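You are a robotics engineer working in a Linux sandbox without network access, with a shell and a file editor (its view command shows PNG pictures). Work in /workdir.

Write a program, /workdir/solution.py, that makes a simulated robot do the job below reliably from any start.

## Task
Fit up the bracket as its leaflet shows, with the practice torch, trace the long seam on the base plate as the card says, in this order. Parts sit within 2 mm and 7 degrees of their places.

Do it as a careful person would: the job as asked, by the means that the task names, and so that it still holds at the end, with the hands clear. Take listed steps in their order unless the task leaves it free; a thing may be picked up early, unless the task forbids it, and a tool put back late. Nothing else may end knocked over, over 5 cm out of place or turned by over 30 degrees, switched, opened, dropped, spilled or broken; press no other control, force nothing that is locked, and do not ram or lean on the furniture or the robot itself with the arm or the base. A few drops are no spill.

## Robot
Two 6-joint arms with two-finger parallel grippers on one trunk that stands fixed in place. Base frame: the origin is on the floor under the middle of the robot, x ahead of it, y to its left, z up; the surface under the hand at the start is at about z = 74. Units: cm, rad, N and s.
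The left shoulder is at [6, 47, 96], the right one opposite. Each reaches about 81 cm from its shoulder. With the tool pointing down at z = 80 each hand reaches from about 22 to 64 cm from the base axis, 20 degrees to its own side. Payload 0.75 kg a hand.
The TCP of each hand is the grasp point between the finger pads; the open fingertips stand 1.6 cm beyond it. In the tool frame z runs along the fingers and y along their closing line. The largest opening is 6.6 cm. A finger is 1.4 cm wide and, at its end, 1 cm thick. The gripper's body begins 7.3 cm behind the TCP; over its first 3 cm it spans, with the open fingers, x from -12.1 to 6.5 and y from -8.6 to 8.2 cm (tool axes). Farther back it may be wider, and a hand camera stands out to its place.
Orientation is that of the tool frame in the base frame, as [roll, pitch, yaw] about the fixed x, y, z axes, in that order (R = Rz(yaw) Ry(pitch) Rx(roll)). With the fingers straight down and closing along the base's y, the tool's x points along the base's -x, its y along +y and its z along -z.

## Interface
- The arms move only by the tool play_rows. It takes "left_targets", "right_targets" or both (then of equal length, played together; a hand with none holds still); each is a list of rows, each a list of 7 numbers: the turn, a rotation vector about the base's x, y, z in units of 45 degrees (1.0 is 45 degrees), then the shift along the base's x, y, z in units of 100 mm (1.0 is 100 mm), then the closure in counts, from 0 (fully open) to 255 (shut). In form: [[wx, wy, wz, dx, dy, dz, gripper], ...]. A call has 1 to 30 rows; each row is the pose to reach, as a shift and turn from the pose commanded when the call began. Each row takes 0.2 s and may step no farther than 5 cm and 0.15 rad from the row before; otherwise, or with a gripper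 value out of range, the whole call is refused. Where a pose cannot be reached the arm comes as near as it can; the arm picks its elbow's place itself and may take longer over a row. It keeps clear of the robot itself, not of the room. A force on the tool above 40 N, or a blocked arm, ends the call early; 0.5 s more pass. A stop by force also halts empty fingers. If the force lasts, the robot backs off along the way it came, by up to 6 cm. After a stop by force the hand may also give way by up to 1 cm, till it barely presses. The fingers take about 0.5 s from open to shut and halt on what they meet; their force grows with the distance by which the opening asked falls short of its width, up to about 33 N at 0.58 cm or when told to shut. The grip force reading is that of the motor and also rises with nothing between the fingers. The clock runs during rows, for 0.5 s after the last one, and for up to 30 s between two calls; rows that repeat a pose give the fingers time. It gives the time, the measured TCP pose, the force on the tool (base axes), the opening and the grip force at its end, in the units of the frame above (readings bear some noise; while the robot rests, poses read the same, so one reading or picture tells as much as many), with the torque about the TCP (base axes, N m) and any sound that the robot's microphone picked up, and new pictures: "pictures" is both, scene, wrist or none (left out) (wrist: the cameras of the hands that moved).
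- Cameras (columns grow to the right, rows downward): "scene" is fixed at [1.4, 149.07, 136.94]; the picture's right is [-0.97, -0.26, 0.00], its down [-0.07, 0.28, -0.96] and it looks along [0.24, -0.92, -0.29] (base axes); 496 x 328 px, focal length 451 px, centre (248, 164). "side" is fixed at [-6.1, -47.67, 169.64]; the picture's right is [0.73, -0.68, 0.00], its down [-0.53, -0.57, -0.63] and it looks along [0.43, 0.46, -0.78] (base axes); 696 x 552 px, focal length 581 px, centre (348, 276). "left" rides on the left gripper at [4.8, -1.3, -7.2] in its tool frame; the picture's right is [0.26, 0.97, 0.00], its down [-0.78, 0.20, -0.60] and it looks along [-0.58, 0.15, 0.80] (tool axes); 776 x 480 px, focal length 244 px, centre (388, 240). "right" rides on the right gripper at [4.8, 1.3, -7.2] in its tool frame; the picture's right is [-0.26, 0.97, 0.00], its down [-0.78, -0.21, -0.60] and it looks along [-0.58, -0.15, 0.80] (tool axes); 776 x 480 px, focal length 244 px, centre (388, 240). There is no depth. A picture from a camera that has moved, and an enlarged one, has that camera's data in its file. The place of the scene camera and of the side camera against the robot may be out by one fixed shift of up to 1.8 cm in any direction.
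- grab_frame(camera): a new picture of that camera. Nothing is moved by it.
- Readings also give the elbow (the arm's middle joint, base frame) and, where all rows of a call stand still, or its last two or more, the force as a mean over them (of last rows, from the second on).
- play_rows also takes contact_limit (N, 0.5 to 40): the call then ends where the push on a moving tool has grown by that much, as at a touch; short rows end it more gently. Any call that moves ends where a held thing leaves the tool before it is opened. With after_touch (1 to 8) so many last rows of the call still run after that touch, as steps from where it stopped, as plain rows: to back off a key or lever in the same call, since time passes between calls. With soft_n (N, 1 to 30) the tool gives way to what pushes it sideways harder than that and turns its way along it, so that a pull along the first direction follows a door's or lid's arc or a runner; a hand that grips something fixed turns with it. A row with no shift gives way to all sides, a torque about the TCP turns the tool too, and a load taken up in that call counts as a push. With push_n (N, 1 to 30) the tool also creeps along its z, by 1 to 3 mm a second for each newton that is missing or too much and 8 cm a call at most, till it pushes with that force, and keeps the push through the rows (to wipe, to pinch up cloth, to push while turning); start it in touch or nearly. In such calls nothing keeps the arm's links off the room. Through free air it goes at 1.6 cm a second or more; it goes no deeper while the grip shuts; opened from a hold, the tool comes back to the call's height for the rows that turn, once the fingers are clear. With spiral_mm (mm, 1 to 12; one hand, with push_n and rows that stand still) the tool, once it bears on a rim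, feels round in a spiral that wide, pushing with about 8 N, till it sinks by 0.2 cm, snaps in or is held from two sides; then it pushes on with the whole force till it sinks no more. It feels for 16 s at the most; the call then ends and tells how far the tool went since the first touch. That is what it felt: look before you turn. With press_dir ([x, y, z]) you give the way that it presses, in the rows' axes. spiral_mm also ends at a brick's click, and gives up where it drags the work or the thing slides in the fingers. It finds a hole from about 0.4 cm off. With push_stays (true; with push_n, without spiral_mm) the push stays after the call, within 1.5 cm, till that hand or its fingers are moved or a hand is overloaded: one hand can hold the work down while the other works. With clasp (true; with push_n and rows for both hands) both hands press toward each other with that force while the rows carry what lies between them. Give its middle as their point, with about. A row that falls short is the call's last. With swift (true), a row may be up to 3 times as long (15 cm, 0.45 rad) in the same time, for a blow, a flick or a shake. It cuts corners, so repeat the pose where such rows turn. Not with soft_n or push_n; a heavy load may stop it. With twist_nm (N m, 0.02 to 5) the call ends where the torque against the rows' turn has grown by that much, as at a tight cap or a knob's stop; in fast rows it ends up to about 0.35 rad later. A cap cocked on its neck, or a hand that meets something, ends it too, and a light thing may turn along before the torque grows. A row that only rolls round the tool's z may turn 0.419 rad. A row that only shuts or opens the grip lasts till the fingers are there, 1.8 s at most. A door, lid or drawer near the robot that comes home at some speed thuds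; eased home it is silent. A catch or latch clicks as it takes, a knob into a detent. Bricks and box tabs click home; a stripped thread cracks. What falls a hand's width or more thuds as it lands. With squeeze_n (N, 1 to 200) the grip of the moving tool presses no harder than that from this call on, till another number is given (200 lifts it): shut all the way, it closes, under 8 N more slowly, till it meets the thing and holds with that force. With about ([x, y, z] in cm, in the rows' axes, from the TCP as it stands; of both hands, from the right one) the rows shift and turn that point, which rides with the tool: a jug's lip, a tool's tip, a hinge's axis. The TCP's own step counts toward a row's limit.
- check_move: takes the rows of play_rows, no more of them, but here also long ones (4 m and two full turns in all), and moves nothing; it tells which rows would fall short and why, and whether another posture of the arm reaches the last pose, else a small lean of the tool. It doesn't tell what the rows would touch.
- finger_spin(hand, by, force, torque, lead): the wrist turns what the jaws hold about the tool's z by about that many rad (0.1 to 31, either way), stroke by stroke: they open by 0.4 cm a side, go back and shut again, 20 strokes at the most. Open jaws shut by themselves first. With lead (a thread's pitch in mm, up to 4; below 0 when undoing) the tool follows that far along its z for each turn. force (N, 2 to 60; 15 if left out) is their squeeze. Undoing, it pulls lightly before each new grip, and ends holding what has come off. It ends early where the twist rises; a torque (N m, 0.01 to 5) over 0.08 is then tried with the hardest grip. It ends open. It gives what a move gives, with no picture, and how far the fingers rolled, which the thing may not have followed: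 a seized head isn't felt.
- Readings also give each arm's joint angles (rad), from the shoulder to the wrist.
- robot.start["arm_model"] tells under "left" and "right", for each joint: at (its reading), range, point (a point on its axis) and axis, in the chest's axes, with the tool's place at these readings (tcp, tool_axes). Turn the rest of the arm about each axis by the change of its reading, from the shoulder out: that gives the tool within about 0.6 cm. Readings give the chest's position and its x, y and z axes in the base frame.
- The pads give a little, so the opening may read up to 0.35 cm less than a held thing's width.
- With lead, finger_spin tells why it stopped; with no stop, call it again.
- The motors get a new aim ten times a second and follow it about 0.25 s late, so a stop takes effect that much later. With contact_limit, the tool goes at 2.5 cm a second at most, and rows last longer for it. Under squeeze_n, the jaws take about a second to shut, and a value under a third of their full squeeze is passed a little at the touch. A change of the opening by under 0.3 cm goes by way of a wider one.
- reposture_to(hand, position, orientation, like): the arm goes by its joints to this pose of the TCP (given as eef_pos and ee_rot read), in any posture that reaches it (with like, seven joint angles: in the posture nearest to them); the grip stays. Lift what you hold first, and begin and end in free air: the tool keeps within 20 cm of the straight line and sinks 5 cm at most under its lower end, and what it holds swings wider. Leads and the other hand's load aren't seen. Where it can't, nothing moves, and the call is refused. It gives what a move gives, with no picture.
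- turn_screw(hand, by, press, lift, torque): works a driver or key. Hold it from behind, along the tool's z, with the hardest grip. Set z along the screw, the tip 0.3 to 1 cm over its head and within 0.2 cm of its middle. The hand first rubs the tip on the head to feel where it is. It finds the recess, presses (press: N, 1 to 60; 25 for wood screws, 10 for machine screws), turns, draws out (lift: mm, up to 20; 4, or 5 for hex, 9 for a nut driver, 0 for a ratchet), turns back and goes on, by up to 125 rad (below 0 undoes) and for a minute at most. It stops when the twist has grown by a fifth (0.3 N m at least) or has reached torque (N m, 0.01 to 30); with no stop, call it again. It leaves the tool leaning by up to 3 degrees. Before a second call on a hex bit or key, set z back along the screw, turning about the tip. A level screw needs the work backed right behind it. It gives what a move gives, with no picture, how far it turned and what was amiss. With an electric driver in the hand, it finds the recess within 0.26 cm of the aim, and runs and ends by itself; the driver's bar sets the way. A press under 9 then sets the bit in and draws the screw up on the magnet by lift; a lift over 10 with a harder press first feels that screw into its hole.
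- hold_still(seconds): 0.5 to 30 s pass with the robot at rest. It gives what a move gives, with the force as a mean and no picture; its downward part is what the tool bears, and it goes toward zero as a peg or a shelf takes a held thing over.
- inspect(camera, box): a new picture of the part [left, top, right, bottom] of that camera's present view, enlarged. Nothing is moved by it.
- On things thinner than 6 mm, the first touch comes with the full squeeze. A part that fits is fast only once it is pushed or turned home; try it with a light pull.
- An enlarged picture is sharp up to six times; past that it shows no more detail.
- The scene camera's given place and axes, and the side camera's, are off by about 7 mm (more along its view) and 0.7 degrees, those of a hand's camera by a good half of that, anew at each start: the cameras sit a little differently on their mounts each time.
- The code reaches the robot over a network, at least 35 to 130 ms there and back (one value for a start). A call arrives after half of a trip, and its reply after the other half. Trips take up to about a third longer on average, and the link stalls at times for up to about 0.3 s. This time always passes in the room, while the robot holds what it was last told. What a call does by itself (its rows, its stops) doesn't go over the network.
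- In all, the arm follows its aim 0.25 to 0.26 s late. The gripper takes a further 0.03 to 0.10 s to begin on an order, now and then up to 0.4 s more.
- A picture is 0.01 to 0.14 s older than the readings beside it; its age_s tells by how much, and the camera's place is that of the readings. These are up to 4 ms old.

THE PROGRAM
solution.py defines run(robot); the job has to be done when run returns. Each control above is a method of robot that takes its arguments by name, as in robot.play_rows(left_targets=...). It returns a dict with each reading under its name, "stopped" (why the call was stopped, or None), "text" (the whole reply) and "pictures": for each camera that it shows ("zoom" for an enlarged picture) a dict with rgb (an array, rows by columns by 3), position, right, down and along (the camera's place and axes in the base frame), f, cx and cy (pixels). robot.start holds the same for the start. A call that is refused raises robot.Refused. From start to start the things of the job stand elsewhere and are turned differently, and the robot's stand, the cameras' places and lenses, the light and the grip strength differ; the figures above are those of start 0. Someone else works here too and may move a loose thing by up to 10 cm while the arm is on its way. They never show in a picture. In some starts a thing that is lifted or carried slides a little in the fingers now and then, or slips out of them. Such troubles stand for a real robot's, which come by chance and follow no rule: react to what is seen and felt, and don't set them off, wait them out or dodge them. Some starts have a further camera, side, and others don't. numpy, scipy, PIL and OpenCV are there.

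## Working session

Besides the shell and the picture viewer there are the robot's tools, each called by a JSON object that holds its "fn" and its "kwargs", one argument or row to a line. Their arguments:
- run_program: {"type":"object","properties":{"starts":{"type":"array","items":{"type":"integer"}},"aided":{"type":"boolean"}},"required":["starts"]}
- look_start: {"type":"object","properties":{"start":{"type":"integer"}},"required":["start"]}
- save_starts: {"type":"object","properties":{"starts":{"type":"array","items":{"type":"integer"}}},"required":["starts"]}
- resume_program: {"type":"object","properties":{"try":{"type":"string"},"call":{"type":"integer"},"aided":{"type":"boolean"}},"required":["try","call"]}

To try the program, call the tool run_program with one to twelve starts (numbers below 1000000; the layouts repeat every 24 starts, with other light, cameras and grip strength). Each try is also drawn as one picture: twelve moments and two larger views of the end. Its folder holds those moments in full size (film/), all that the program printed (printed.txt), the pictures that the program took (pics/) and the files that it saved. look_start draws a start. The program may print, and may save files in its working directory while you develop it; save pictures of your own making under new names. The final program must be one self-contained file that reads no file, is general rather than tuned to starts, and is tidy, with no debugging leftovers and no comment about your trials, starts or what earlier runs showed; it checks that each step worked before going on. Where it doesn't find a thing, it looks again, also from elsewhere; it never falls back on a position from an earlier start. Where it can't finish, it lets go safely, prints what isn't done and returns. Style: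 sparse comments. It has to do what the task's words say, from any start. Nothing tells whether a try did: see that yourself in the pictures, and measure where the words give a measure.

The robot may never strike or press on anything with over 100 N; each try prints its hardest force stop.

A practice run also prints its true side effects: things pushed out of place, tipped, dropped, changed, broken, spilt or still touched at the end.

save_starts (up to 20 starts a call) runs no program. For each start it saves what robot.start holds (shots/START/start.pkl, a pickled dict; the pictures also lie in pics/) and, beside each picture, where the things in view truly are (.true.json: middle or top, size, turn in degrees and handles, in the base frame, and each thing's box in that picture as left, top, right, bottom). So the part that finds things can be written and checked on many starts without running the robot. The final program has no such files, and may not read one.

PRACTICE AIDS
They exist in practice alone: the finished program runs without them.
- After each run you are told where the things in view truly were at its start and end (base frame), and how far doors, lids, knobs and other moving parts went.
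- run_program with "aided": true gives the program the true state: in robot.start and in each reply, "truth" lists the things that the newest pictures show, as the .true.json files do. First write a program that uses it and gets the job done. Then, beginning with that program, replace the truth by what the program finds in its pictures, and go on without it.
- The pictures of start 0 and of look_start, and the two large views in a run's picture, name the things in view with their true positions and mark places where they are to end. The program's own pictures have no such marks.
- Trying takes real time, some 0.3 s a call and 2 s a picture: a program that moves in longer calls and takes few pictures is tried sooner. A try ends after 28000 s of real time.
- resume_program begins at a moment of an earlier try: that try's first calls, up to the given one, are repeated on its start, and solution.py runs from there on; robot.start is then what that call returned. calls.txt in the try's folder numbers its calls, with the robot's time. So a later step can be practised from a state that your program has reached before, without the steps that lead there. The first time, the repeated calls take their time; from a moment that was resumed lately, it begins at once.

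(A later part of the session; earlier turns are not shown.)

{"fn": "run_program", "kwargs": {
  "starts": [174,175,176,177,178,179,180,181,182,183,184,185]
}}

```text
start 174: the program ran to its end; ended at 927 s after 471 calls; force stops 0; side effects: none; picture: runs/048_start174/film.png
truly, at the start (base frame, cm): base plate middle [37.0, 12.3, 76.7], turned -99.0 degrees; web plate middle [58.3, 9.0, 77.9], turned -99.0 degrees; small gusset middle [48.4, 13.8, 77.5], turned -9.0 degrees; end plate middle [47.9, 7.4, 78.2], turned -9.0 degrees; red lock pin middle [51.8, -0.1, 77.4], turned 81.0 degrees; red lock pin middle [38.8, -10.8, 76.2], turned -171.0 degrees; practice torch middle [34.1, -26.2, 75.5], turned 138.0 degrees; torch run card middle [64.9, -49.7, 87.3], turned -106.0 degrees
truly, at the end (base frame, cm): base plate middle [51.6, -19.0, 77.1], turned -90.0 degrees; web plate middle [53.3, -18.6, 80.1], turned -90.0 degrees; small gusset middle [51.0, -13.2, 79.7], turned 0.0 degrees; end plate middle [51.6, -26.2, 80.4], turned 0.0 degrees; red lock pin middle [51.6, -9.3, 77.6], turned 111.0 degrees; red lock pin middle [51.6, -28.7, 77.7], turned 161.0 degrees; practice torch middle [34.2, -26.3, 75.5], turned 138.0 degrees; torch run card middle [64.9, -49.7, 87.3], turned -106.0 degrees
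truly, parts that move: teal mailer left inner wall turns from 90 (shut) to 0 (open) degrees: -0 at the start, -0 to -0 on the way, -0 at the end; teal mailer left wall top turns from 90 (shut) to 0 (open) degrees: -0 at the start, -0 to -0 on the way, -0 at the end

start 175: the program ran to its end; ended at 997 s after 483 calls; force stops 0; side effects: none; picture: runs/048_start175/film.png
truly, at the start (base frame, cm): base plate middle [33.1, 16.7, 76.7], turned -96.0 degrees; web plate middle [54.5, 14.6, 77.9], turned -96.0 degrees; small gusset middle [44.4, 18.8, 77.5], turned -6.0 degrees; end plate middle [44.2, 12.4, 78.2], turned -6.0 degrees; red lock pin middle [63.6, 15.2, 76.2], turned -144.0 degrees; red lock pin middle [55.1, 25.7, 77.4], turned 143.0 degrees; practice torch middle [35.9, -12.3, 75.5], turned 147.0 degrees; cream parts board middle [42.5, 15.8, 75.7], turned -96.0 degrees
truly, at the end (base frame, cm): base plate middle [51.7, -14.0, 77.1], turned -90.0 degrees; web plate middle [53.3, -13.5, 80.1], turned -90.0 degrees; small gusset middle [51.1, -8.2, 79.7], turned 0.0 degrees; end plate middle [51.7, -21.1, 80.4], turned 0.0 degrees; red lock pin middle [51.6, -23.7, 77.6], turned 159.0 degrees; red lock pin middle [51.6, -4.3, 77.6], turned -179.0 degrees; practice torch middle [35.9, -12.2, 75.5], turned 147.0 degrees; teal mailer left inner wall middle [38.6, -63.4, 74.1], turned to -0.0 degrees (shut 90.0, open 0.0); cream parts board middle [42.5, 15.8, 75.7], turned -96.0 degrees
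truly, parts that move: teal mailer left inner wall turns from 90 (shut) to 0 (open) degrees: -0 at the start, -0 to -0 on the way, -0 at the end

start 176: the program ran to its end; ended at 1060 s after 548 calls; force stops 0; side effects: none; picture: runs/048_start176/film.png
truly, at the start (base frame, cm): base plate middle [34.5, 12.6, 76.7], turned -93.0 degrees; web plate middle [56.0, 11.5, 77.9], turned -93.0 degrees; small gusset middle [45.7, 15.2, 77.5], turned -3.0 degrees; end plate middle [45.8, 8.8, 78.2], turned -3.0 degrees; red lock pin middle [42.2, -3.3, 76.2], turned 116.0 degrees; red lock pin middle [29.5, -18.8, 76.2], turned 47.0 degrees; practice torch middle [56.0, -25.3, 76.1], turned -130.0 degrees; cream parts board middle [44.0, 12.1, 75.7], turned -93.0 degrees
truly, at the end (base frame, cm): base plate middle [51.7, -19.0, 77.1], turned -90.0 degrees; web plate middle [53.3, -18.6, 80.1], turned -90.0 degrees; small gusset middle [51.1, -13.1, 79.7], turned 0.0 degrees; end plate middle [51.7, -26.1, 80.4], turned 0.0 degrees; red lock pin middle [51.6, -9.3, 77.6], turned 103.0 degrees; red lock pin middle [51.6, -28.7, 77.7], turned -145.0 degrees; practice torch middle [35.0, -14.2, 75.5], turned 29.0 degrees
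truly, parts that move: teal mailer left inner wall turns from 90 (shut) to 0 (open) degrees: -0 at the start, -0 to -0 on the way, -0 at the end

start 177: the program ran to its end; ended at 4595 s after 2454 calls; force stops 0; side effects: none; picture: runs/048_start177/film.png
truly, at the start (base frame, cm): base plate middle [40.6, 12.8, 76.7], turned -89.0 degrees; web plate middle [62.1, 13.2, 77.9], turned -89.0 degrees; small gusset middle [51.6, 16.2, 77.5], turned 1.0 degrees; end plate middle [52.2, 9.8, 78.2], turned 1.0 degrees; red lock pin middle [46.9, 22.9, 77.4], turned -65.0 degrees; red lock pin middle [30.8, 1.3, 76.2], turned -108.0 degrees; practice torch middle [56.8, -32.4, 75.5], turned -91.0 degrees; cream parts board middle [50.1, 13.0, 75.7], turned -89.0 degrees
truly, at the end (base frame, cm): base plate middle [56.6, -13.9, 77.1], turned -90.0 degrees; web plate middle [58.3, -13.5, 80.1], turned -90.0 degrees; small gusset middle [55.8, -6.3, 79.3], turned 4.0 degrees; end plate middle [56.6, -21.0, 80.4], turned 0.0 degrees; red lock pin middle [56.6, -4.3, 77.6], turned -131.0 degrees; red lock pin middle [56.6, -23.7, 77.6], turned -73.0 degrees; practice torch middle [40.6, -16.9, 75.5], turned 1.0 degrees; teal mailer left inner wall middle [43.6, -63.4, 74.1], turned to -0.0 degrees (shut 90.0, open 0.0)
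truly, parts that move: teal mailer left inner wall turns from 90 (shut) to 0 (open) degrees: -0 at the start, -0 to -0 on the way, -0 at the end; teal mailer left wall top turns from 90 (shut) to 0 (open) degrees: -0 at the start, -0 to -0 on the way, -0 at the end; teal mailer left back ear turns from 90 (shut) to 0 (open) degrees: 0 at the start, 0 to 0 on the way, 0 at the end; teal mailer left outer wall turns from 90 (shut) to 0 (open) degrees: -0 at the start, -0 to -0 on the way, -0 at the end; teal mailer left lid wing turns from 90 (shut) to 0 (open) degrees: 0 at the start, 0 to 0 on the way, 0 at the end; teal mailer left front ear turns from 90 (shut) to 0 (open) degrees: -0 at the start, -0 to -0 on the way, -0 at the end; teal mailer front wall turns from 90 (shut) to 0 (open) degrees: 0 at the start, 0 to 0 on the way, 0 at the end; teal mailer back wall turns from 90 (shut) to 0 (open) degrees: -0 at the start, -0 to -0 on the way, -0 at the end
Stopped: not found: gusset
Not done: gusset, seam

start 178: the program ran to its end; ended at 949 s after 495 calls; force stops 0; side effects: none; picture: runs/048_start178/film.png
truly, at the start (base frame, cm): base plate middle [34.0, 10.2, 76.7], turned -93.0 degrees; web plate middle [55.4, 9.1, 77.9], turned -93.0 degrees; small gusset middle [45.2, 12.8, 77.5], turned -3.0 degrees; end plate middle [45.3, 6.4, 78.2], turned -3.0 degrees; red lock pin middle [52.0, 25.9, 76.2], turned -128.0 degrees; red lock pin middle [36.3, -10.1, 76.2], turned 58.0 degrees; practice torch middle [36.1, -28.3, 75.5], turned -41.0 degrees; cream parts board middle [43.4, 9.7, 75.7], turned -93.0 degrees
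truly, at the end (base frame, cm): base plate middle [51.7, -19.0, 77.1], turned -90.0 degrees; web plate middle [53.3, -18.5, 80.1], turned -90.0 degrees; small gusset middle [51.1, -13.1, 79.7], turned 0.0 degrees; end plate middle [51.7, -26.1, 80.4], turned 0.0 degrees; red lock pin middle [51.6, -9.3, 77.6], turned -117.0 degrees; red lock pin middle [51.6, -28.7, 77.6], turned 15.0 degrees; practice torch middle [36.1, -28.3, 75.5], turned -41.0 degrees
truly, parts that move: teal mailer left inner wall turns from 90 (shut) to 0 (open) degrees: -0 at the start, -0 to -0 on the way, -0 at the end; teal mailer left wall top turns from 90 (shut) to 0 (open) degrees: -0 at the start, -0 to -0 on the way, -0 at the end; teal mailer left outer wall turns from 90 (shut) to 0 (open) degrees: -0 at the start, -0 to -0 on the way, -0 at the end

start 179: the program ran to its end; ended at 1118 s after 564 calls; force stops 0; side effects: none; picture: runs/048_start179/film.png
truly, at the start (base frame, cm): base plate middle [38.0, 10.6, 76.7], turned -95.0 degrees; web plate middle [59.4, 8.7, 77.9], turned -95.0 degrees; small gusset middle [49.3, 12.8, 77.5], turned -5.0 degrees; end plate middle [49.2, 6.4, 78.2], turned -5.0 degrees; red lock pin middle [47.9, -1.3, 77.6], turned -26.0 degrees; red lock pin middle [53.2, 18.4, 77.4], turned -170.0 degrees; practice torch middle [48.0, -35.0, 75.5], turned -112.0 degrees
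truly, at the end (base frame, cm): base plate middle [51.6, -19.0, 77.1], turned -90.0 degrees; web plate middle [53.3, -18.5, 80.1], turned -90.0 degrees; small gusset middle [51.1, -13.1, 79.7], turned 0.0 degrees; end plate middle [51.7, -26.1, 80.4], turned 0.0 degrees; red lock pin middle [51.6, -28.7, 77.6], turned -89.0 degrees; red lock pin middle [51.6, -9.3, 77.6], turned -154.0 degrees; practice torch middle [48.0, -35.1, 75.5], turned -112.0 degrees
truly, parts that move: teal mailer left inner wall turns from 90 (shut) to 0 (open) degrees: -0 at the start, -0 to -0 on the way, -0 at the end; teal mailer left wall top turns from 90 (shut) to 0 (open) degrees: -0 at the start, -0 to -0 on the way, -0 at the end; teal mailer left outer wall turns from 90 (shut) to 0 (open) degrees: -0 at the start, -0 to -0 on the way, -0 at the end; teal mailer left back ear turns from 90 (shut) to 0 (open) degrees: 0 at the start, 0 to 0 on the way, 0 at the end; teal mailer left lid wing turns from 90 (shut) to 0 (open) degrees: 0 at the start, 0 to 0 on the way, 0 at the end; teal mailer left front ear turns from 90 (shut) to 0 (open) degrees: -0 at the start, -0 to -0 on the way, -0 at the end

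start 180: the program ran to its end; ended at 891 s after 480 calls; force stops 0; side effects: none; picture: runs/048_start180/film.png
truly, at the start (base frame, cm): base plate middle [31.2, 8.8, 76.7], turned -90.0 degrees; web plate middle [52.7, 8.8, 77.9], turned -90.0 degrees; small gusset middle [42.2, 12.0, 77.5], turned 0.0 degrees; end plate middle [42.7, 5.6, 78.2], turned 0.0 degrees; red lock pin middle [47.8, 2.9, 77.4], turned 5.0 degrees; red lock pin middle [34.1, -26.1, 76.2], turned 61.0 degrees; practice torch middle [58.6, -23.8, 76.1], turned -151.0 degrees; cream parts board middle [40.7, 8.8, 75.7], turned -90.0 degrees
truly, at the end (base frame, cm): base plate middle [51.6, -18.9, 77.1], turned -90.0 degrees; web plate middle [53.3, -18.5, 80.1], turned -90.0 degrees; small gusset middle [51.1, -13.1, 79.7], turned 0.0 degrees; end plate middle [51.7, -26.1, 80.4], turned 1.0 degrees; red lock pin middle [51.6, -9.3, 77.6], turned -3.0 degrees; red lock pin middle [51.6, -28.7, 77.6], turned -103.0 degrees; practice torch middle [39.5, -20.1, 75.5], turned 0.0 degrees
truly, parts that move: teal mailer left inner wall turns from 90 (shut) to 0 (open) degrees: -0 at the start, -0 to -0 on the way, -0 at the end; teal mailer left wall top turns from 90 (shut) to 0 (open) degrees: -0 at the start, -0 to -0 on the way, -0 at the end

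start 181: the program ran to its end; ended at 859 s after 442 calls; force stops 0; side effects: none; picture: runs/048_start181/film.png
truly, at the start (base frame, cm): base plate middle [36.4, -13.4, 74.3], turned -79.0 degrees; web plate middle [53.0, 11.9, 77.9], turned -93.0 degrees; small gusset middle [42.8, 15.7, 77.5], turned -3.0 degrees; end plate middle [42.9, 9.3, 78.2], turned -3.0 degrees; red lock pin middle [28.4, 2.2, 77.4], turned 180.0 degrees; red lock pin middle [60.8, 16.6, 76.2], turned 123.0 degrees; practice torch middle [43.3, -27.9, 75.8], turned 178.0 degrees
truly, at the end (base frame, cm): base plate middle [51.6, -19.0, 77.1], turned -90.0 degrees; web plate middle [53.2, -18.6, 80.1], turned -90.0 degrees; small gusset middle [51.1, -13.2, 79.7], turned 0.0 degrees; end plate middle [51.6, -26.1, 80.4], turned -1.0 degrees; red lock pin middle [51.6, -28.7, 77.7], turned 78.0 degrees; red lock pin middle [51.6, -9.3, 77.6], turned 142.0 degrees; practice torch middle [43.3, -27.9, 75.8], turned 178.0 degrees
truly, parts that move: teal mailer left inner wall turns from 90 (shut) to 0 (open) degrees: -0 at the start, -0 to -0 on the way, -0 at the end

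start 182: the program ran to its end; ended at 952 s after 485 calls; force stops 0; side effects: none; picture: runs/048_start182/film.png
truly, at the start (base frame, cm): base plate middle [39.9, 3.9, 74.8], turned 23.0 degrees; web plate middle [58.5, 27.9, 77.9], turned -85.0 degrees; small gusset middle [47.8, 30.1, 77.5], turned 5.0 degrees; end plate middle [48.9, 23.8, 78.2], turned 5.0 degrees; red lock pin middle [57.9, 17.1, 76.1], turned -175.0 degrees; red lock pin middle [36.9, 15.1, 77.4], turned 136.0 degrees; practice torch middle [51.1, -36.4, 75.5], turned -76.0 degrees
truly, at the end (base frame, cm): base plate middle [56.6, -4.0, 77.1], turned -90.0 degrees; web plate middle [58.3, -3.6, 80.1], turned -90.0 degrees; small gusset middle [56.1, 1.8, 79.7], turned 0.0 degrees; end plate middle [56.7, -11.1, 80.4], turned 0.0 degrees; red lock pin middle [56.6, 5.7, 77.6], turned -1.0 degrees; red lock pin middle [56.6, -13.7, 77.6], turned 126.0 degrees; practice torch middle [51.2, -36.5, 75.5], turned -76.0 degrees; teal mailer left inner wall middle [43.6, -53.4, 74.1], turned to -0.0 degrees (shut 90.0, open 0.0); cream parts board middle [46.6, 26.8, 75.7], turned -85.0 degrees; teal mailer left wall top middle [43.6, -56.5, 74.1], turned to -0.0 degrees (shut 90.0, open 0.0); teal mailer left front ear middle [35.7, -60.8, 74.1], turned to -0.0 degrees (shut 90.0, open 0.0); teal mailer left outer wall middle [43.6, -59.7, 74.1], turned to -0.0 degrees (shut 90.0, open 0.0)
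truly, parts that move: teal mailer left inner wall turns from 90 (shut) to 0 (open) degrees: -0 at the start, -0 to -0 on the way, -0 at the end; teal mailer left wall top turns from 90 (shut) to 0 (open) degrees: -0 at the start, -0 to -0 on the way, -0 at the end; teal mailer left back ear turns from 90 (shut) to 0 (open) degrees: 0 at the start, 0 to 0 on the way, 0 at the end; teal mailer left lid wing turns from 90 (shut) to 0 (open) degrees: 0 at the start, 0 to 0 on the way, 0 at the end; teal mailer left outer wall turns from 90 (shut) to 0 (open) degrees: -0 at the start, -0 to -0 on the way, -0 at the end; teal mailer left front ear turns from 90 (shut) to 0 (open) degrees: -0 at the start, -0 to -0 on the way, -0 at the end; teal mailer lid turns from 90 (shut) to 0 (open) degrees: -0 at the start, -0 to -0 on the way, -0 at the end; teal mailer back wall turns from 90 (shut) to 0 (open) degrees: -0 at the start, -0 to -0 on the way, -0 at the end

start 183: the program ran to its end; ended at 1122 s after 516 calls; force stops 0; side effects: none; picture: runs/048_start183/film.png
truly, at the start (base frame, cm): base plate middle [34.0, -2.7, 74.3], turned 54.0 degrees; web plate middle [55.6, 20.5, 77.9], turned -90.0 degrees; small gusset middle [45.1, 23.7, 77.5], turned 0.0 degrees; end plate middle [45.6, 17.3, 78.2], turned 0.0 degrees; red lock pin middle [63.6, 20.1, 76.2], turned -114.0 degrees; red lock pin middle [56.5, 6.4, 75.2], turned 114.0 degrees; practice torch middle [45.3, -36.7, 75.5], turned 169.0 degrees
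truly, at the end (base frame, cm): base plate middle [51.6, -9.0, 77.1], turned -90.0 degrees; web plate middle [53.3, -8.6, 80.1], turned -90.0 degrees; small gusset middle [51.0, -3.2, 79.7], turned 0.0 degrees; end plate middle [51.7, -16.1, 80.4], turned 0.0 degrees; red lock pin middle [51.6, 0.7, 77.6], turned -176.0 degrees; red lock pin middle [51.6, -18.7, 77.6], turned 87.0 degrees; practice torch middle [37.9, -9.7, 75.5], turned 0.0 degrees; teal mailer left inner wall middle [38.6, -58.4, 74.1], turned to -0.0 degrees (shut 90.0, open 0.0); cream parts board middle [43.6, 20.5, 75.7], turned -90.0 degrees; teal mailer left wall top middle [38.6, -61.5, 74.1], turned to -0.0 degrees (shut 90.0, open 0.0); teal mailer left outer wall middle [38.6, -64.7, 74.1], turned to -0.0 degrees (shut 90.0, open 0.0); torch run card middle [67.6, -30.2, 87.3], turned -113.0 degrees; teal mailer left front ear middle [30.7, -65.7, 74.1], turned to -0.0 degrees (shut 90.0, open 0.0)
truly, parts that move: teal mailer left inner wall turns from 90 (shut) to 0 (open) degrees: -0 at the start, -0 to -0 on the way, -0 at the end; teal mailer left outer wall turns from 90 (shut) to 0 (open) degrees: -0 at the start, -0 to -0 on the way, -0 at the end; teal mailer left front ear turns from 90 (shut) to 0 (open) degrees: -0 at the start, -0 to -0 on the way, -0 at the end; teal mailer left wall top turns from 90 (shut) to 0 (open) degrees: -0 at the start, -0 to -0 on the way, -0 at the end; teal mailer left back ear turns from 90 (shut) to 0 (open) degrees: 0 at the start, 0 to 0 on the way, 0 at the end; teal mailer left lid wing turns from 90 (shut) to 0 (open) degrees: 0 at the start, 0 to 0 on the way, 0 at the end

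start 184: the program ran to its end; ended at 973 s after 493 calls; force stops 0; side effects: none; picture: runs/048_start184/film.png
truly, at the start (base frame, cm): base plate middle [39.6, 6.6, 76.7], turned -88.0 degrees; web plate middle [61.1, 7.5, 77.9], turned -88.0 degrees; small gusset middle [50.5, 10.2, 77.5], turned 2.0 degrees; end plate middle [51.2, 3.9, 78.2], turned 2.0 degrees; red lock pin middle [42.2, -8.5, 76.2], turned -79.0 degrees; red lock pin middle [30.1, 1.0, 76.2], turned -142.0 degrees; practice torch middle [54.8, -30.6, 75.6], turned -122.0 degrees; torch run card middle [77.4, -44.0, 87.3], turned -89.0 degrees
truly, at the end (base frame, cm): base plate middle [56.6, -23.9, 77.1], turned -90.0 degrees; web plate middle [58.3, -23.5, 80.1], turned -90.0 degrees; small gusset middle [56.0, -18.2, 79.7], turned 0.0 degrees; end plate middle [56.7, -31.0, 80.4], turned 0.0 degrees; red lock pin middle [56.6, -33.7, 77.6], turned -124.0 degrees; red lock pin middle [56.6, -14.3, 77.6], turned 149.0 degrees; practice torch middle [37.1, -24.1, 75.5], turned -1.0 degrees
truly, parts that move: teal mailer left inner wall turns from 90 (shut) to 0 (open) degrees: -0 at the start, -0 to -0 on the way, -0 at the end

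start 185: the program ran to its end; ended at 1026 s after 487 calls; force stops 0; side effects: none; picture: runs/048_start185/film.png
truly, at the start (base frame, cm): base plate middle [29.1, 15.5, 76.7], turned -90.0 degrees; web plate middle [50.6, 15.5, 77.9], turned -90.0 degrees; small gusset middle [40.1, 18.7, 77.5], turned 0.0 degrees; end plate middle [40.6, 12.3, 78.2], turned 0.0 degrees; red lock pin middle [51.9, 1.6, 75.3], turned 163.0 degrees; red lock pin middle [36.9, 29.4, 76.2], turned -9.0 degrees; practice torch middle [44.0, -27.4, 75.5], turned -113.0 degrees; cream parts board middle [38.6, 15.5, 75.7], turned -90.0 degrees; leaflet middle [65.3, 6.6, 87.3], turned -93.0 degrees
truly, at the end (base frame, cm): base plate middle [46.6, -14.0, 77.1], turned -90.0 degrees; web plate middle [48.3, -13.6, 80.1], turned -90.0 degrees; small gusset middle [46.1, -8.1, 79.7], turned 0.0 degrees; end plate middle [46.6, -21.1, 80.4], turned 0.0 degrees; red lock pin middle [46.6, -23.7, 77.7], turned -85.0 degrees; red lock pin middle [46.6, -4.3, 77.6], turned -149.0 degrees; practice torch middle [44.1, -27.4, 75.5], turned -120.0 degrees; cream parts board middle [38.4, 15.6, 75.7], turned -91.0 degrees; teal mailer left inner wall middle [33.6, -63.4, 74.1], turned to -0.0 degrees (shut 90.0, open 0.0); torch run card middle [67.8, -40.5, 87.3], turned -85.0 degrees
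truly, parts that move: teal mailer left inner wall turns from 90 (shut) to 0 (open) degrees: -0 at the start, -0 to -0 on the way, -0 at the end; teal mailer left wall top turns from 90 (shut) to 0 (open) degrees: -0 at the start, -0 to -0 on the way, -0 at the end; teal mailer left back ear turns from 90 (shut) to 0 (open) degrees: 0 at the start, 0 to 0 on the way, 0 at the end; teal mailer left lid wing turns from 90 (shut) to 0 (open) degrees: 0 at the start, 0 to 0 on the way, 0 at the end; teal mailer left outer wall turns from 90 (shut) to 0 (open) degrees: -0 at the start, -0 to -0 on the way, -0 at the end; teal mailer left front ear turns from 90 (shut) to 0 (open) degrees: -0 at the start, -0 to -0 on the way, -0 at the end
```

View /workdir/runs/048_start177/film.png

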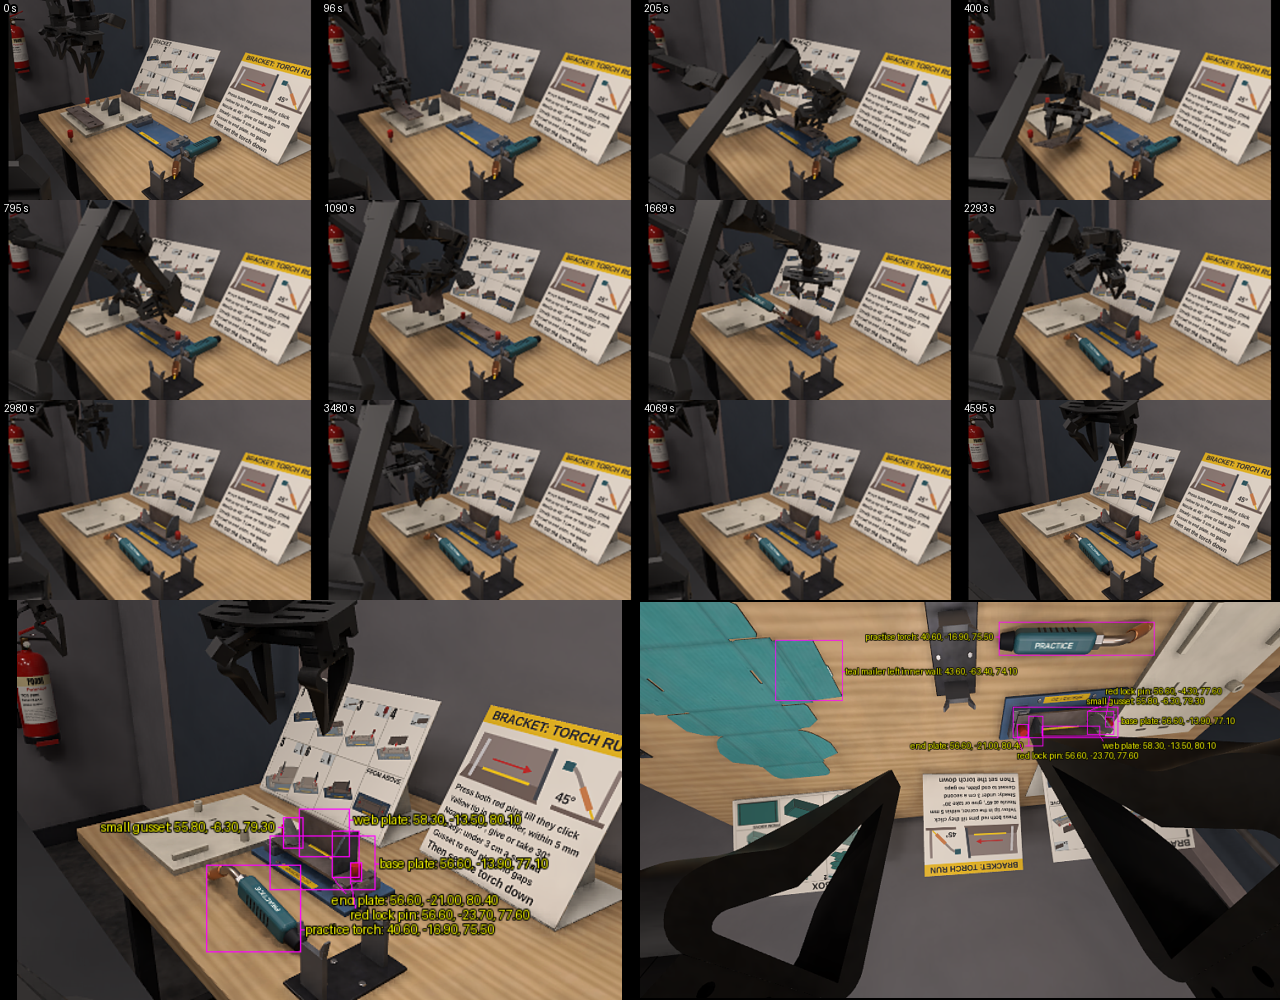

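```bash
cd /workdir && ls runs/048_start177 && ls runs/048_start177/pics | wc -l && du -sh runs/048_start177 && sed -n '1,3p' runs/048_start177/calls.txt | cut -c1-250 && grep -n -i "thud\|snap\|stopped" runs/048_start177/calls.txt | cut -c1-200 | head -20; df -h /workdir | tail -1
```

```text
calls.txt
film
film.png
pics
printed.txt
solution.py
2966
636M	runs/048_start177
1 1.0 s reposture_to
2 4.5 s play_rows
3 4.6 s grab_frame
/dev/vda        252G   23G   59G  28% /
```

```bash
cd /workdir/runs/048_start177 && ls pics | sed -n '1,6p;1500,1504p' && ls film && python3 - <<'E'
import re
L=[l.split() for l in open('calls.txt')]
s=''.join({'play_rows':'p','inspect':'i','grab_frame':'g','reposture_to':'R'}[l[3]] for l in L)
for k in range(600,1500,100): print(k+1, L[k][1], s[k:k+100])
E
```

```text
000_left.json
000_left.png
000_right.json
000_right.png
000_scene.json
000_scene.png
1926_zoom.png
1927_zoom.json
1927_zoom.png
1928_zoom.json
1928_zoom.png
00_0s.png
01_96s.png
02_205s.png
03_400s.png
04_795s.png
05_1090s.png
06_1669s.png
07_2293s.png
08_2980s.png
09_3480s.png
10_4069s.png
11_4595s.png
601 1055.2 pippppppiipiipppppppiipppppggiippgippppgipppiiiiippppipipppppppppppppppipppppppiipiippppppppiipppppg
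701 1257.0 iiippiipppppiipppiiiiipppppipippppppppppipppppiipiipppppppppiippppppppgiiippiipppppppppiipppiiiiippp
801 1443.9 ppppgpgppppgpppppppggpggpppppppppggppppppggiiipiiipiiipppppppppppppiiippiiippiiippiiipiiipppiiipiiip
901 1728.3 iiipppppppppppppiiippiiippiiippiiipiiipppiiipiiipiiipppppppppppppiiippiiippiiippiiipiiipppiiippppppg
1001 1979.3 gpggpppppppppgippppppppgipppppppgiippppppgggiiiiiiiiiiiiiiiiiiiiiiiippppgggiiiiiiiiippppgggiiiiiiiii
1101 2186.0 iiippppgggiipppppippppgggiiiiiiiiiiiiiiippppgggiiiiiiiiiiippppgggiiiiiiiiiiiippppgggiiiiiiiiipppppgg
1201 2379.6 giiiiiiiiiiippppgggiiiiiiiiippgggiiiiiiiiiiiipppgggiiiiiiiiiippppgggiiiiiiiiiiiippppgggiiiiiiiiipppp
1301 2569.3 pgggiiiiiiiiiiiiiiippppgggiiiiiiiiiiippppgggiiiiiiiiiiiipppgggiiiiiiiiipppppgggiiiiiiiiiiiippgggiiii
1401 2738.1 iiiiiipppgggiiiiiiiiiiiipppppgggiiiiiiiiipppgggiiiiiiiiiiiippppgggiiiiiiiipppppgggiiiiiiiiiiiiiiippp
```

```bash
cd /workdir && cat > /tmp/mont.py <<'E'
import sys,glob,cv2,numpy as np
d=sys.argv[1]; ids=sys.argv[2].split(',')
fs=sorted(glob.glob(d+'/pics/*.png'),key=lambda f:int(f.split('/')[-1].split('_')[0]))
num={int(f.split('/')[-1].split('_')[0]):f for f in fs}
print(len(fs),min(num),max(num))
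E
python3 /tmp/mont.py runs/048_start177 1; ls runs/048_start177/pics | grep png | sort -n | awk -F_ '$1>=836 && $1<=1045' | tr '\n' ' ' | sed 's/.png//g; s/_zoom//g'; cat runs/048_start177/pics/1927_zoom.json | cut -c1-400
```

```text
1483 0 2531
836 847 848 852 853 854 855 856 864_right 866_right 871_right 880_right 881_left 883_left 884_right 894_left 895_right 902_left 903_right 904 905 906 909 910 911 913 914 915 929 930 931 934 935 936 940 941 942 945 946 947 949 950 951 955 956 957 959 960 961 963 964 965 980 981 982 985 986 987 990 991 992 995 996 997 999 1000 1001 1005 1006 1007 1009 1010 1011 1014 1015 1016 1030 1031 1032 1035 1036 1037 1040 1041 1042 1045 {"position": [21.51, 3.91, 116.94], "right": [0.5032, 0.864, 0.017], "down": [0.1688, -0.1176, 0.9786], "along": [0.8475, -0.4896, -0.205], "f": 1464.3, "cx": -881.0, "cy": 1266.0, "age_s": 0.024}
```

```bash
cd /workdir && cat > /tmp/mont.py <<'E'
import sys,glob,cv2,numpy as np
d=sys.argv[1]; ids=[int(i) for i in sys.argv[2].split(',')]; cols=int(sys.argv[3]); w=1500//cols; h=int(w*0.65)
num={int(f.split('/')[-1].split('_')[0]):f for f in glob.glob(d+'/pics/*.png')}
T=[]
for i in ids:
    im=cv2.resize(cv2.imread(num[i]),(w,h),interpolation=cv2.INTER_AREA); cv2.putText(im,str(i),(4,18),0,0.6,(0,255,255),2); T.append(im)
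while len(T)%cols: T.append(0*T[0])
cv2.imwrite('/tmp/a.png',np.vstack([np.hstack(T[k:k+cols]) for k in range(0,len(T),cols)]))
E
python3 /tmp/mont.py runs/048_start177 904,905,906,913,914,915,929,930,931,934,935,936 3; ls runs/048_start177/pics | grep png | sort -n | awk -F_ '$1>=1045 && $1<=1190' | tr '\n' ' ' | sed 's/.png//g; s/_zoom//g'
```

```text
1045 1046 1047 1049 1050 1051 1055 1056 1057 1065_left 1066_right 1068_right 1069_left 1079_right 1080 1089_right 1090 1099_right 1100 1101 1108_left 1109_right 1110_side 1111 1112 1113 1114 1115 1116 1117 1118 1119 1120 1121 1122 1123 1124 1125 1126 1127 1128 1129 1130 1131 1132 1133 1134 1139_left 1140_right 1141_side 1142 1143 1144 1145 1146 1147 1148 1149 1150 1155_left 1156_right 1157_side 1158 1159 1160 1161 1163 1164 1165 1166 1167 1168 1169 1170 1175_left 1176_right 1177_side 1178 1179 1185 1190_left 
```

View /tmp/a.png

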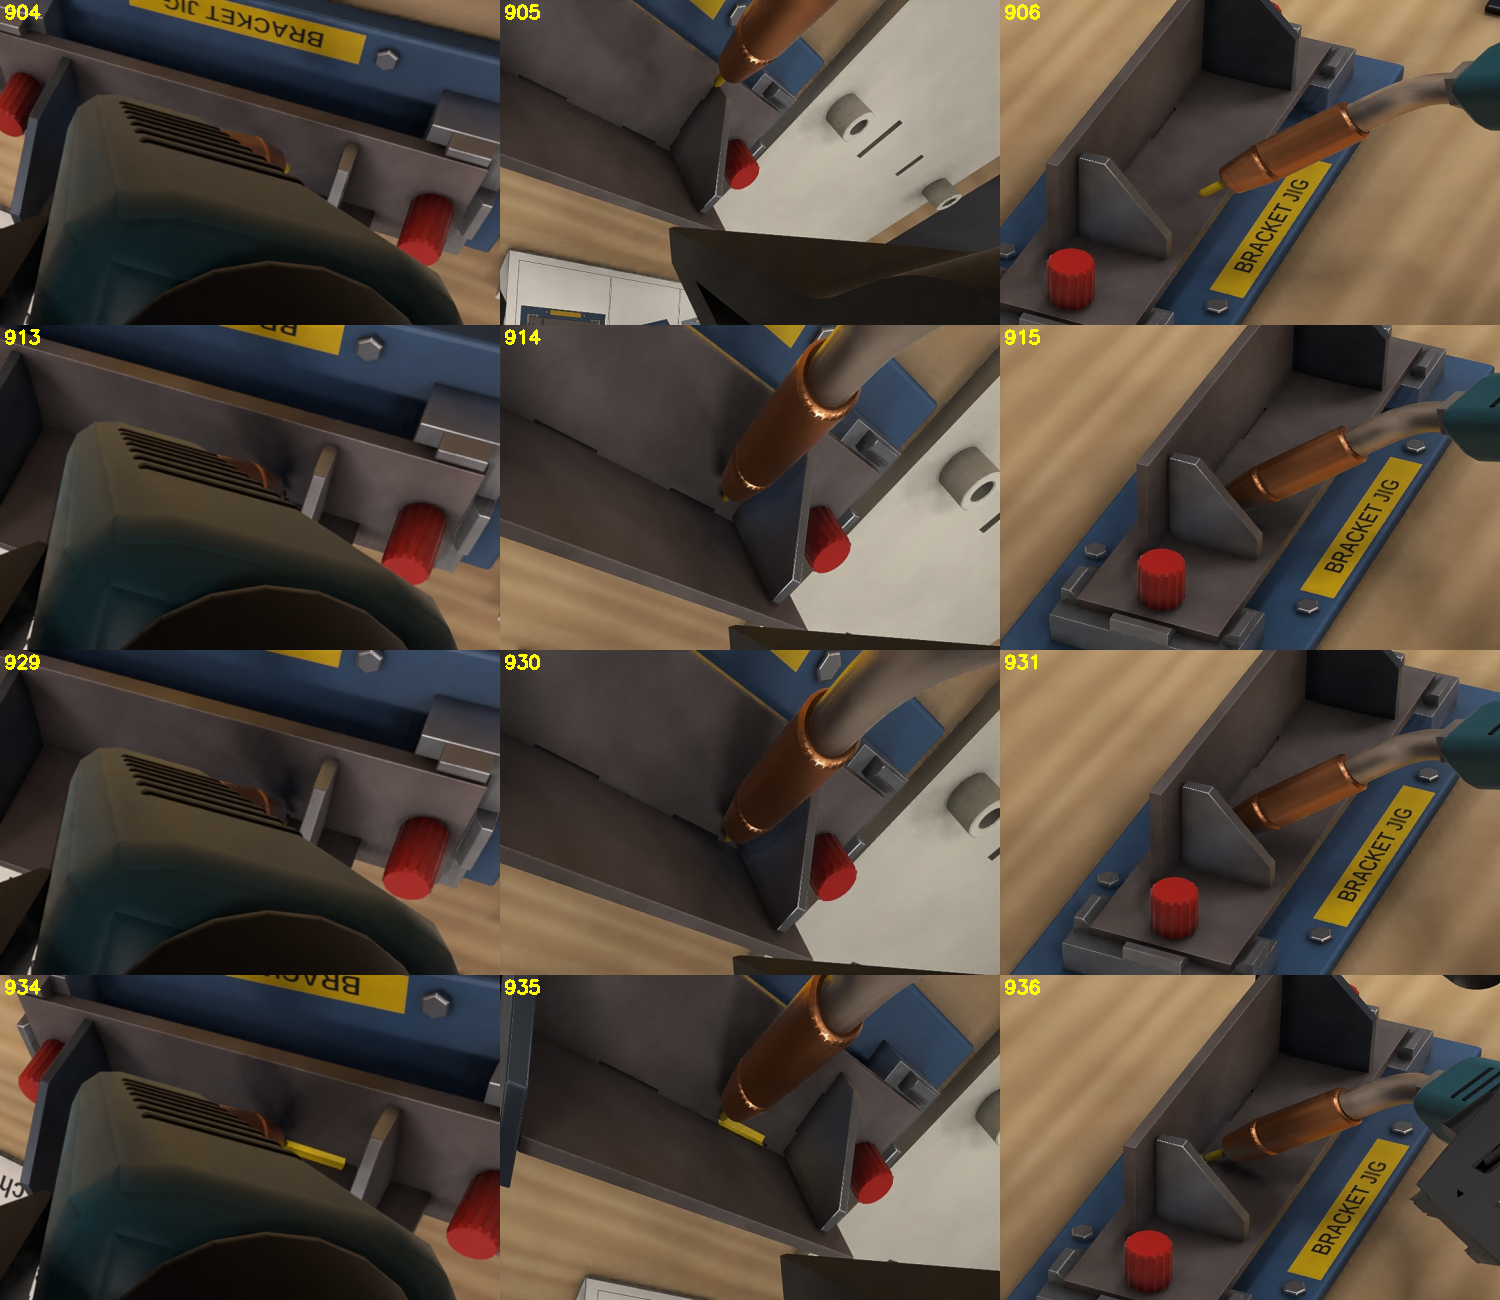

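```bash
cd /workdir && python3 /tmp/mont.py runs/048_start177 950,951,960,961,981,982,986,987,1000,1001,1015,1016,1031,1032,1036,1037,1050,1051,1056,1057 4
```

```text
(no output)
```

View /tmp/a.png

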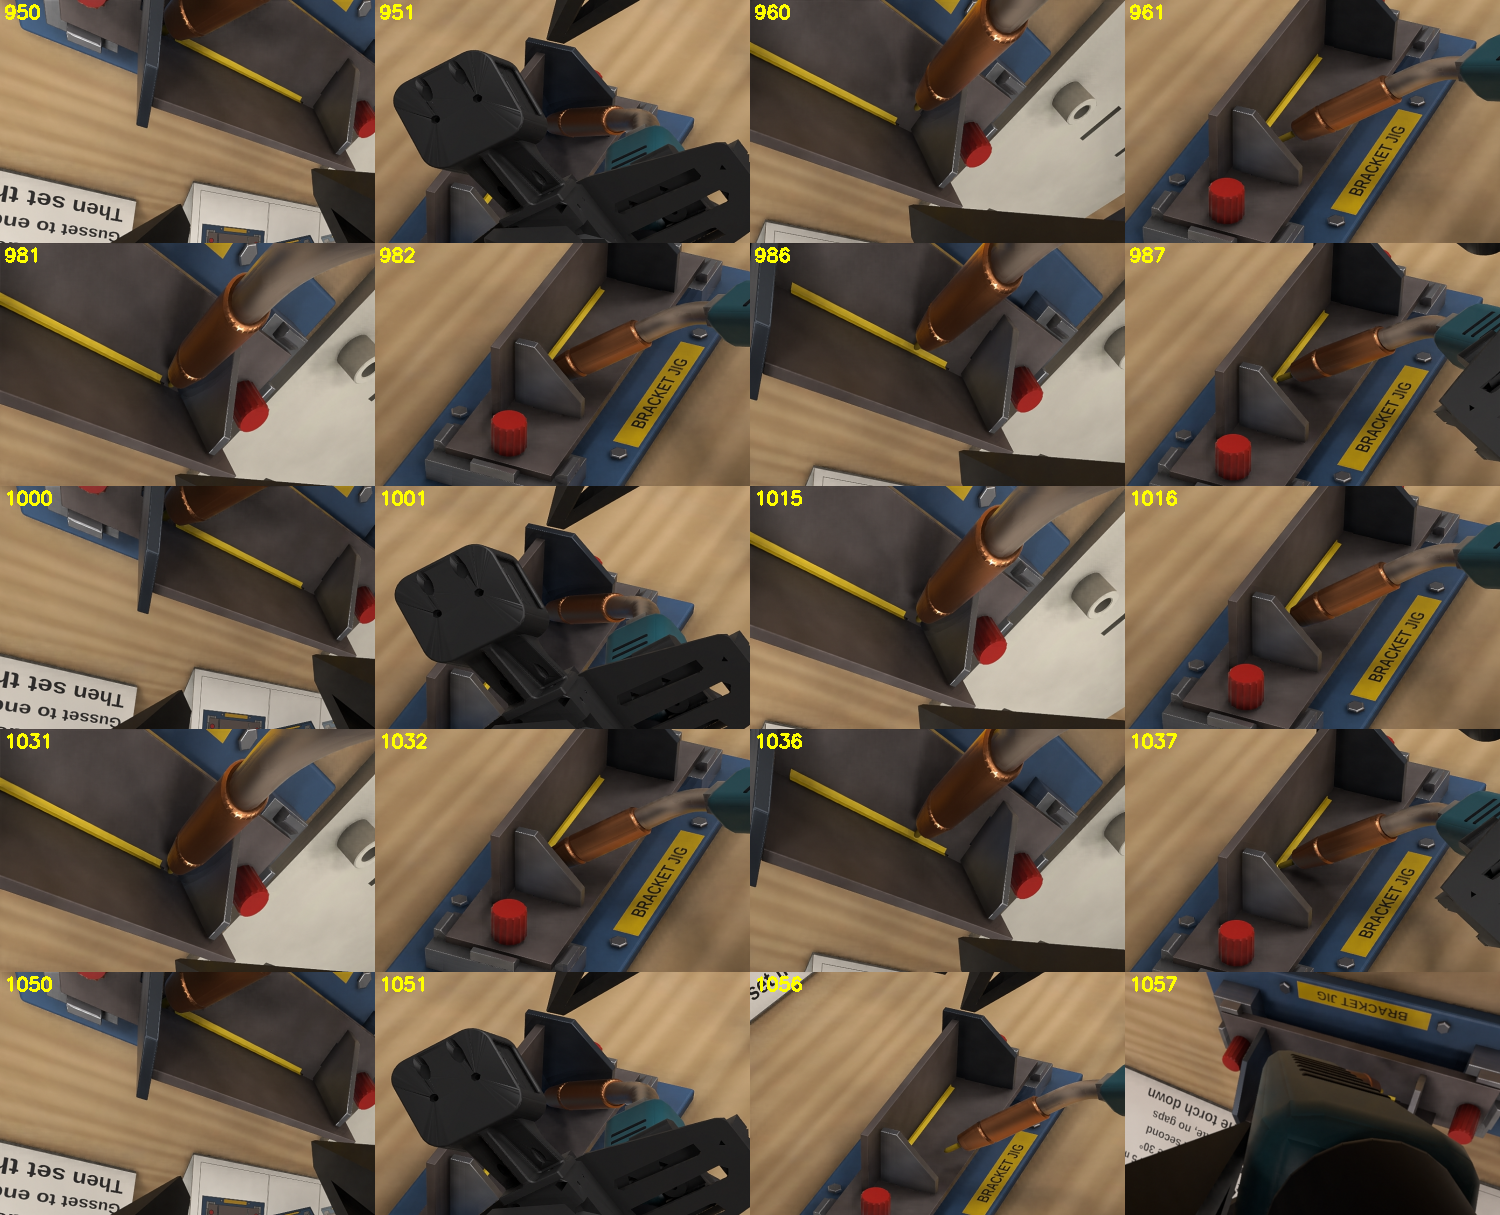

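```bash
cd /workdir && python3 /tmp/mont.py runs/048_start177 1065,1066,1068,1069,1079,1080,1089,1090,1099,1100,1101,1108,1109,1110,1120,1125 4
```

```text
(no output)
```

View /tmp/a.png

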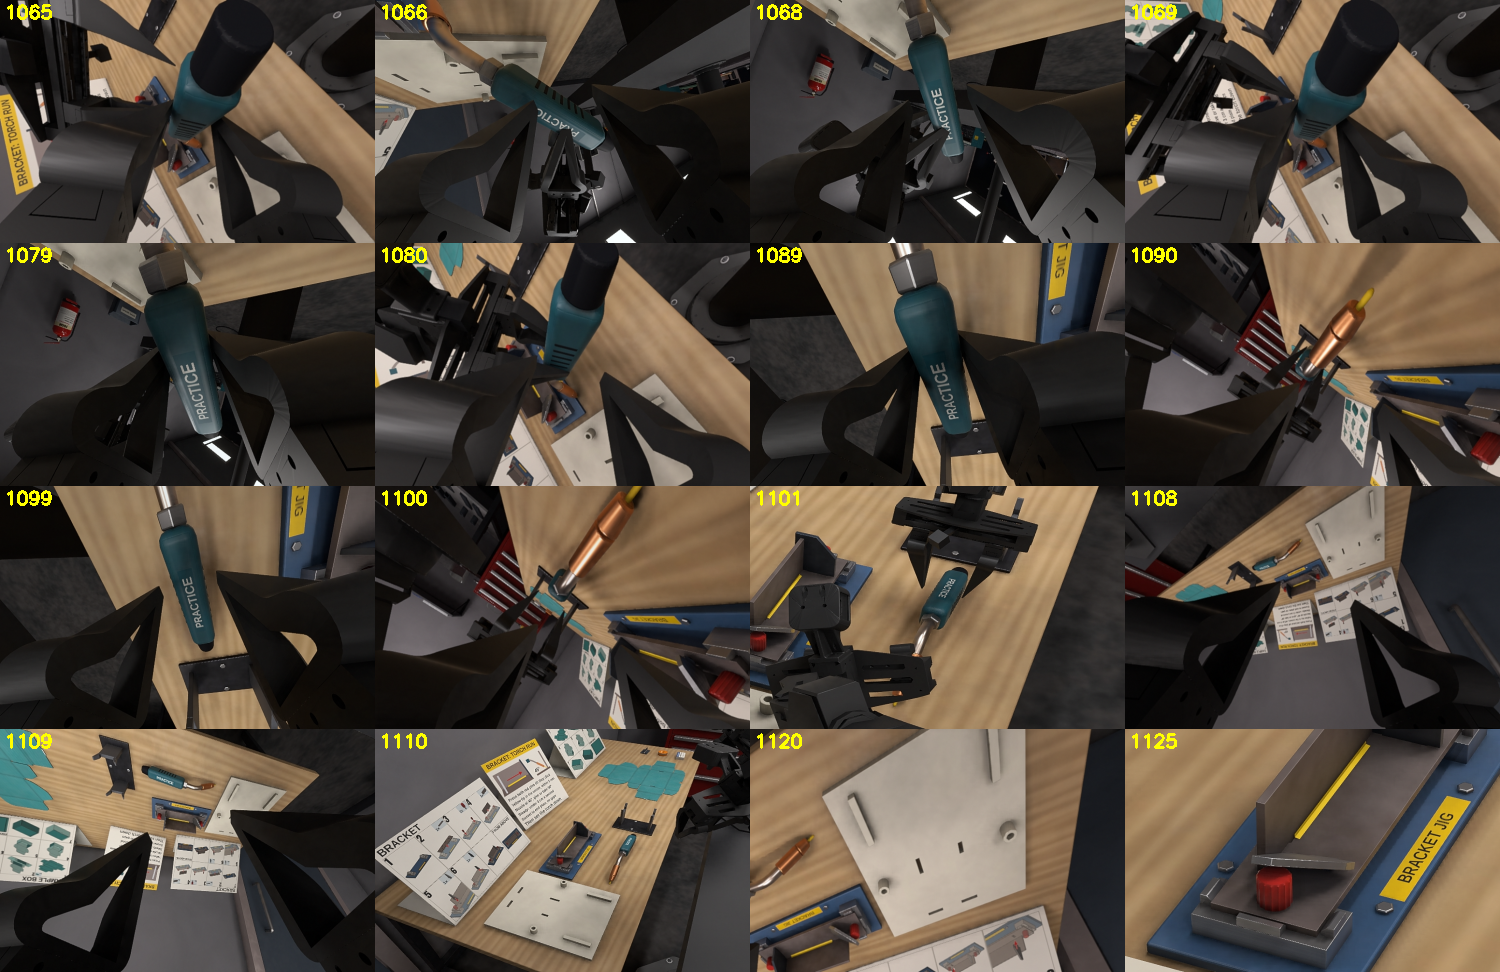

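```bash
cd /workdir && cat ex/e7.py; sed -n 1,60p src/y_dev.py; for r in $(ls runs | grep -E "start(9|33|105|129|153)$"); do echo $r $(grep -h "plan torch" runs/$r/trace.txt 2>/dev/null | awk '{print $5,$6}' | tr '\n' ','); done
```

```text
_init=Job.__init__
def init(self,robot):
    _init(self,robot)
    if robot.start['left_eef_pos'][1]>40: self.lenses.pop('side',0)
Job.__init__=init
_run=run
def run(robot): harness(robot,_run)


# ================================================================ DEV ONLY
import pickle, time, traceback, sys
np.set_printoptions(precision=2, suppress=True, linewidth=200)


class Recorder:
    def __init__(self, robot):
        self.robot, self.start, self.Refused, self.log = robot, robot.start, robot.Refused, [('start', {}, self.slim(robot.start))]
        self.truth = robot.start.get('truth')
        self.last = robot.start

    def slim(self, r):
        r = dict(r)
        r['pictures'] = {k: {**v, 'rgb': cv2.imencode('.jpg', v['rgb'], [cv2.IMWRITE_JPEG_QUALITY, 97, cv2.IMWRITE_JPEG_SAMPLING_FACTOR, cv2.IMWRITE_JPEG_SAMPLING_FACTOR_444])[1]} for k, v in (r.get('pictures') or {}).items()}
        return r

    def __getattr__(self, name):
        def call(**kw):
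            r = getattr(self.robot, name)(**kw)
            self.log.append((name, kw, self.slim(r)))
            if r.get('truth'): self.truth = r['truth']
            if 'clock' in r and 'left_eef_pos' in r: self.last = r
            for k in r.get('text', '').split('\n'):
                if any(w in k for w in ('click', 'thud', 'sound', 'hear', 'crack')): note('SOUND', k)
            if r.get('stopped'): note('STOP', r['stopped'][:150])
            return r
        return call


REC = None
TRACE = []
def note(*a):
    TRACE.append(' '.join([f'[{len(REC.log) - 1 if REC else 0}]'] + [str(x) for x in a]))


def overlay(rig, picture, names, found):
    im = picture.rgb.copy()
    im = (255 * (im / 255) ** 0.7).astype('u1')
    screens = rig.screens(picture.camera)
    for n in names:
        shape = FINGERS[int(n.split()[-1])][0] if 'finger' in n else shape_of(n)
        T = rig.where(n, picture.camera + ' camera')
        m = edges_in_view(picture, shape, T, [b for k, b in screens if k != n], 400)
        col = (0, 255, 0) if found.get(n, 0) >= 0.5 else (255, 0, 255)
        for u in picture.pixels(apply(T, m[:, :3])): cv2.circle(im, tuple(int(round(a * 16)) for a in u), 12, col, -1, cv2.LINE_AA, 4)
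    cv2.putText(im, f'{len(REC.log) - 1} {picture.camera} ' + ' '.join(f'{k}:{v:.2f}' for k, v in found.items()), (4, 16), 0, 0.5, (255, 255, 0), 1, cv2.LINE_AA)
    cv2.imwrite(f'o{len(REC.log) - 1:04d}_{picture.camera}.jpg', im[..., ::-1])


_observe = Eyes.observe
def observe(self, picture, names, *a, **k):
    before = {n: self.where(n, picture.camera + ' camera') for n in names}
    found = _observe(self, picture, names, *a, **k)
    if sys._getframe(2).f_code.co_name == 'hunt': return found
    note('see', picture.camera, f'x{picture.f / self.lenses[picture.camera].f:.1f}', ' '.join(
        f"{n}:{v:.2f}/{gap(before[n], self.where(n, picture.camera + ' camera'))[0]:.2f}" for n, v in found.items()))
    overlay(self, picture, names, found)
    return found
024_start9
030_start9 finish left,pick right,pass left,finish left,pass right,pass right,finish right,pick right,finish right,finish right,
033_start105 finish left,finish left,finish left,finish left,finish left,
034_start105 pick right,pass left,finish left,finish left,
037_start105
041_start129 pick right,pass left,finish left,pass right,finish right,pick right,finish right,
045_start153 pick right,pass left,finish left,pass right,finish right,pick right,finish right,
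```

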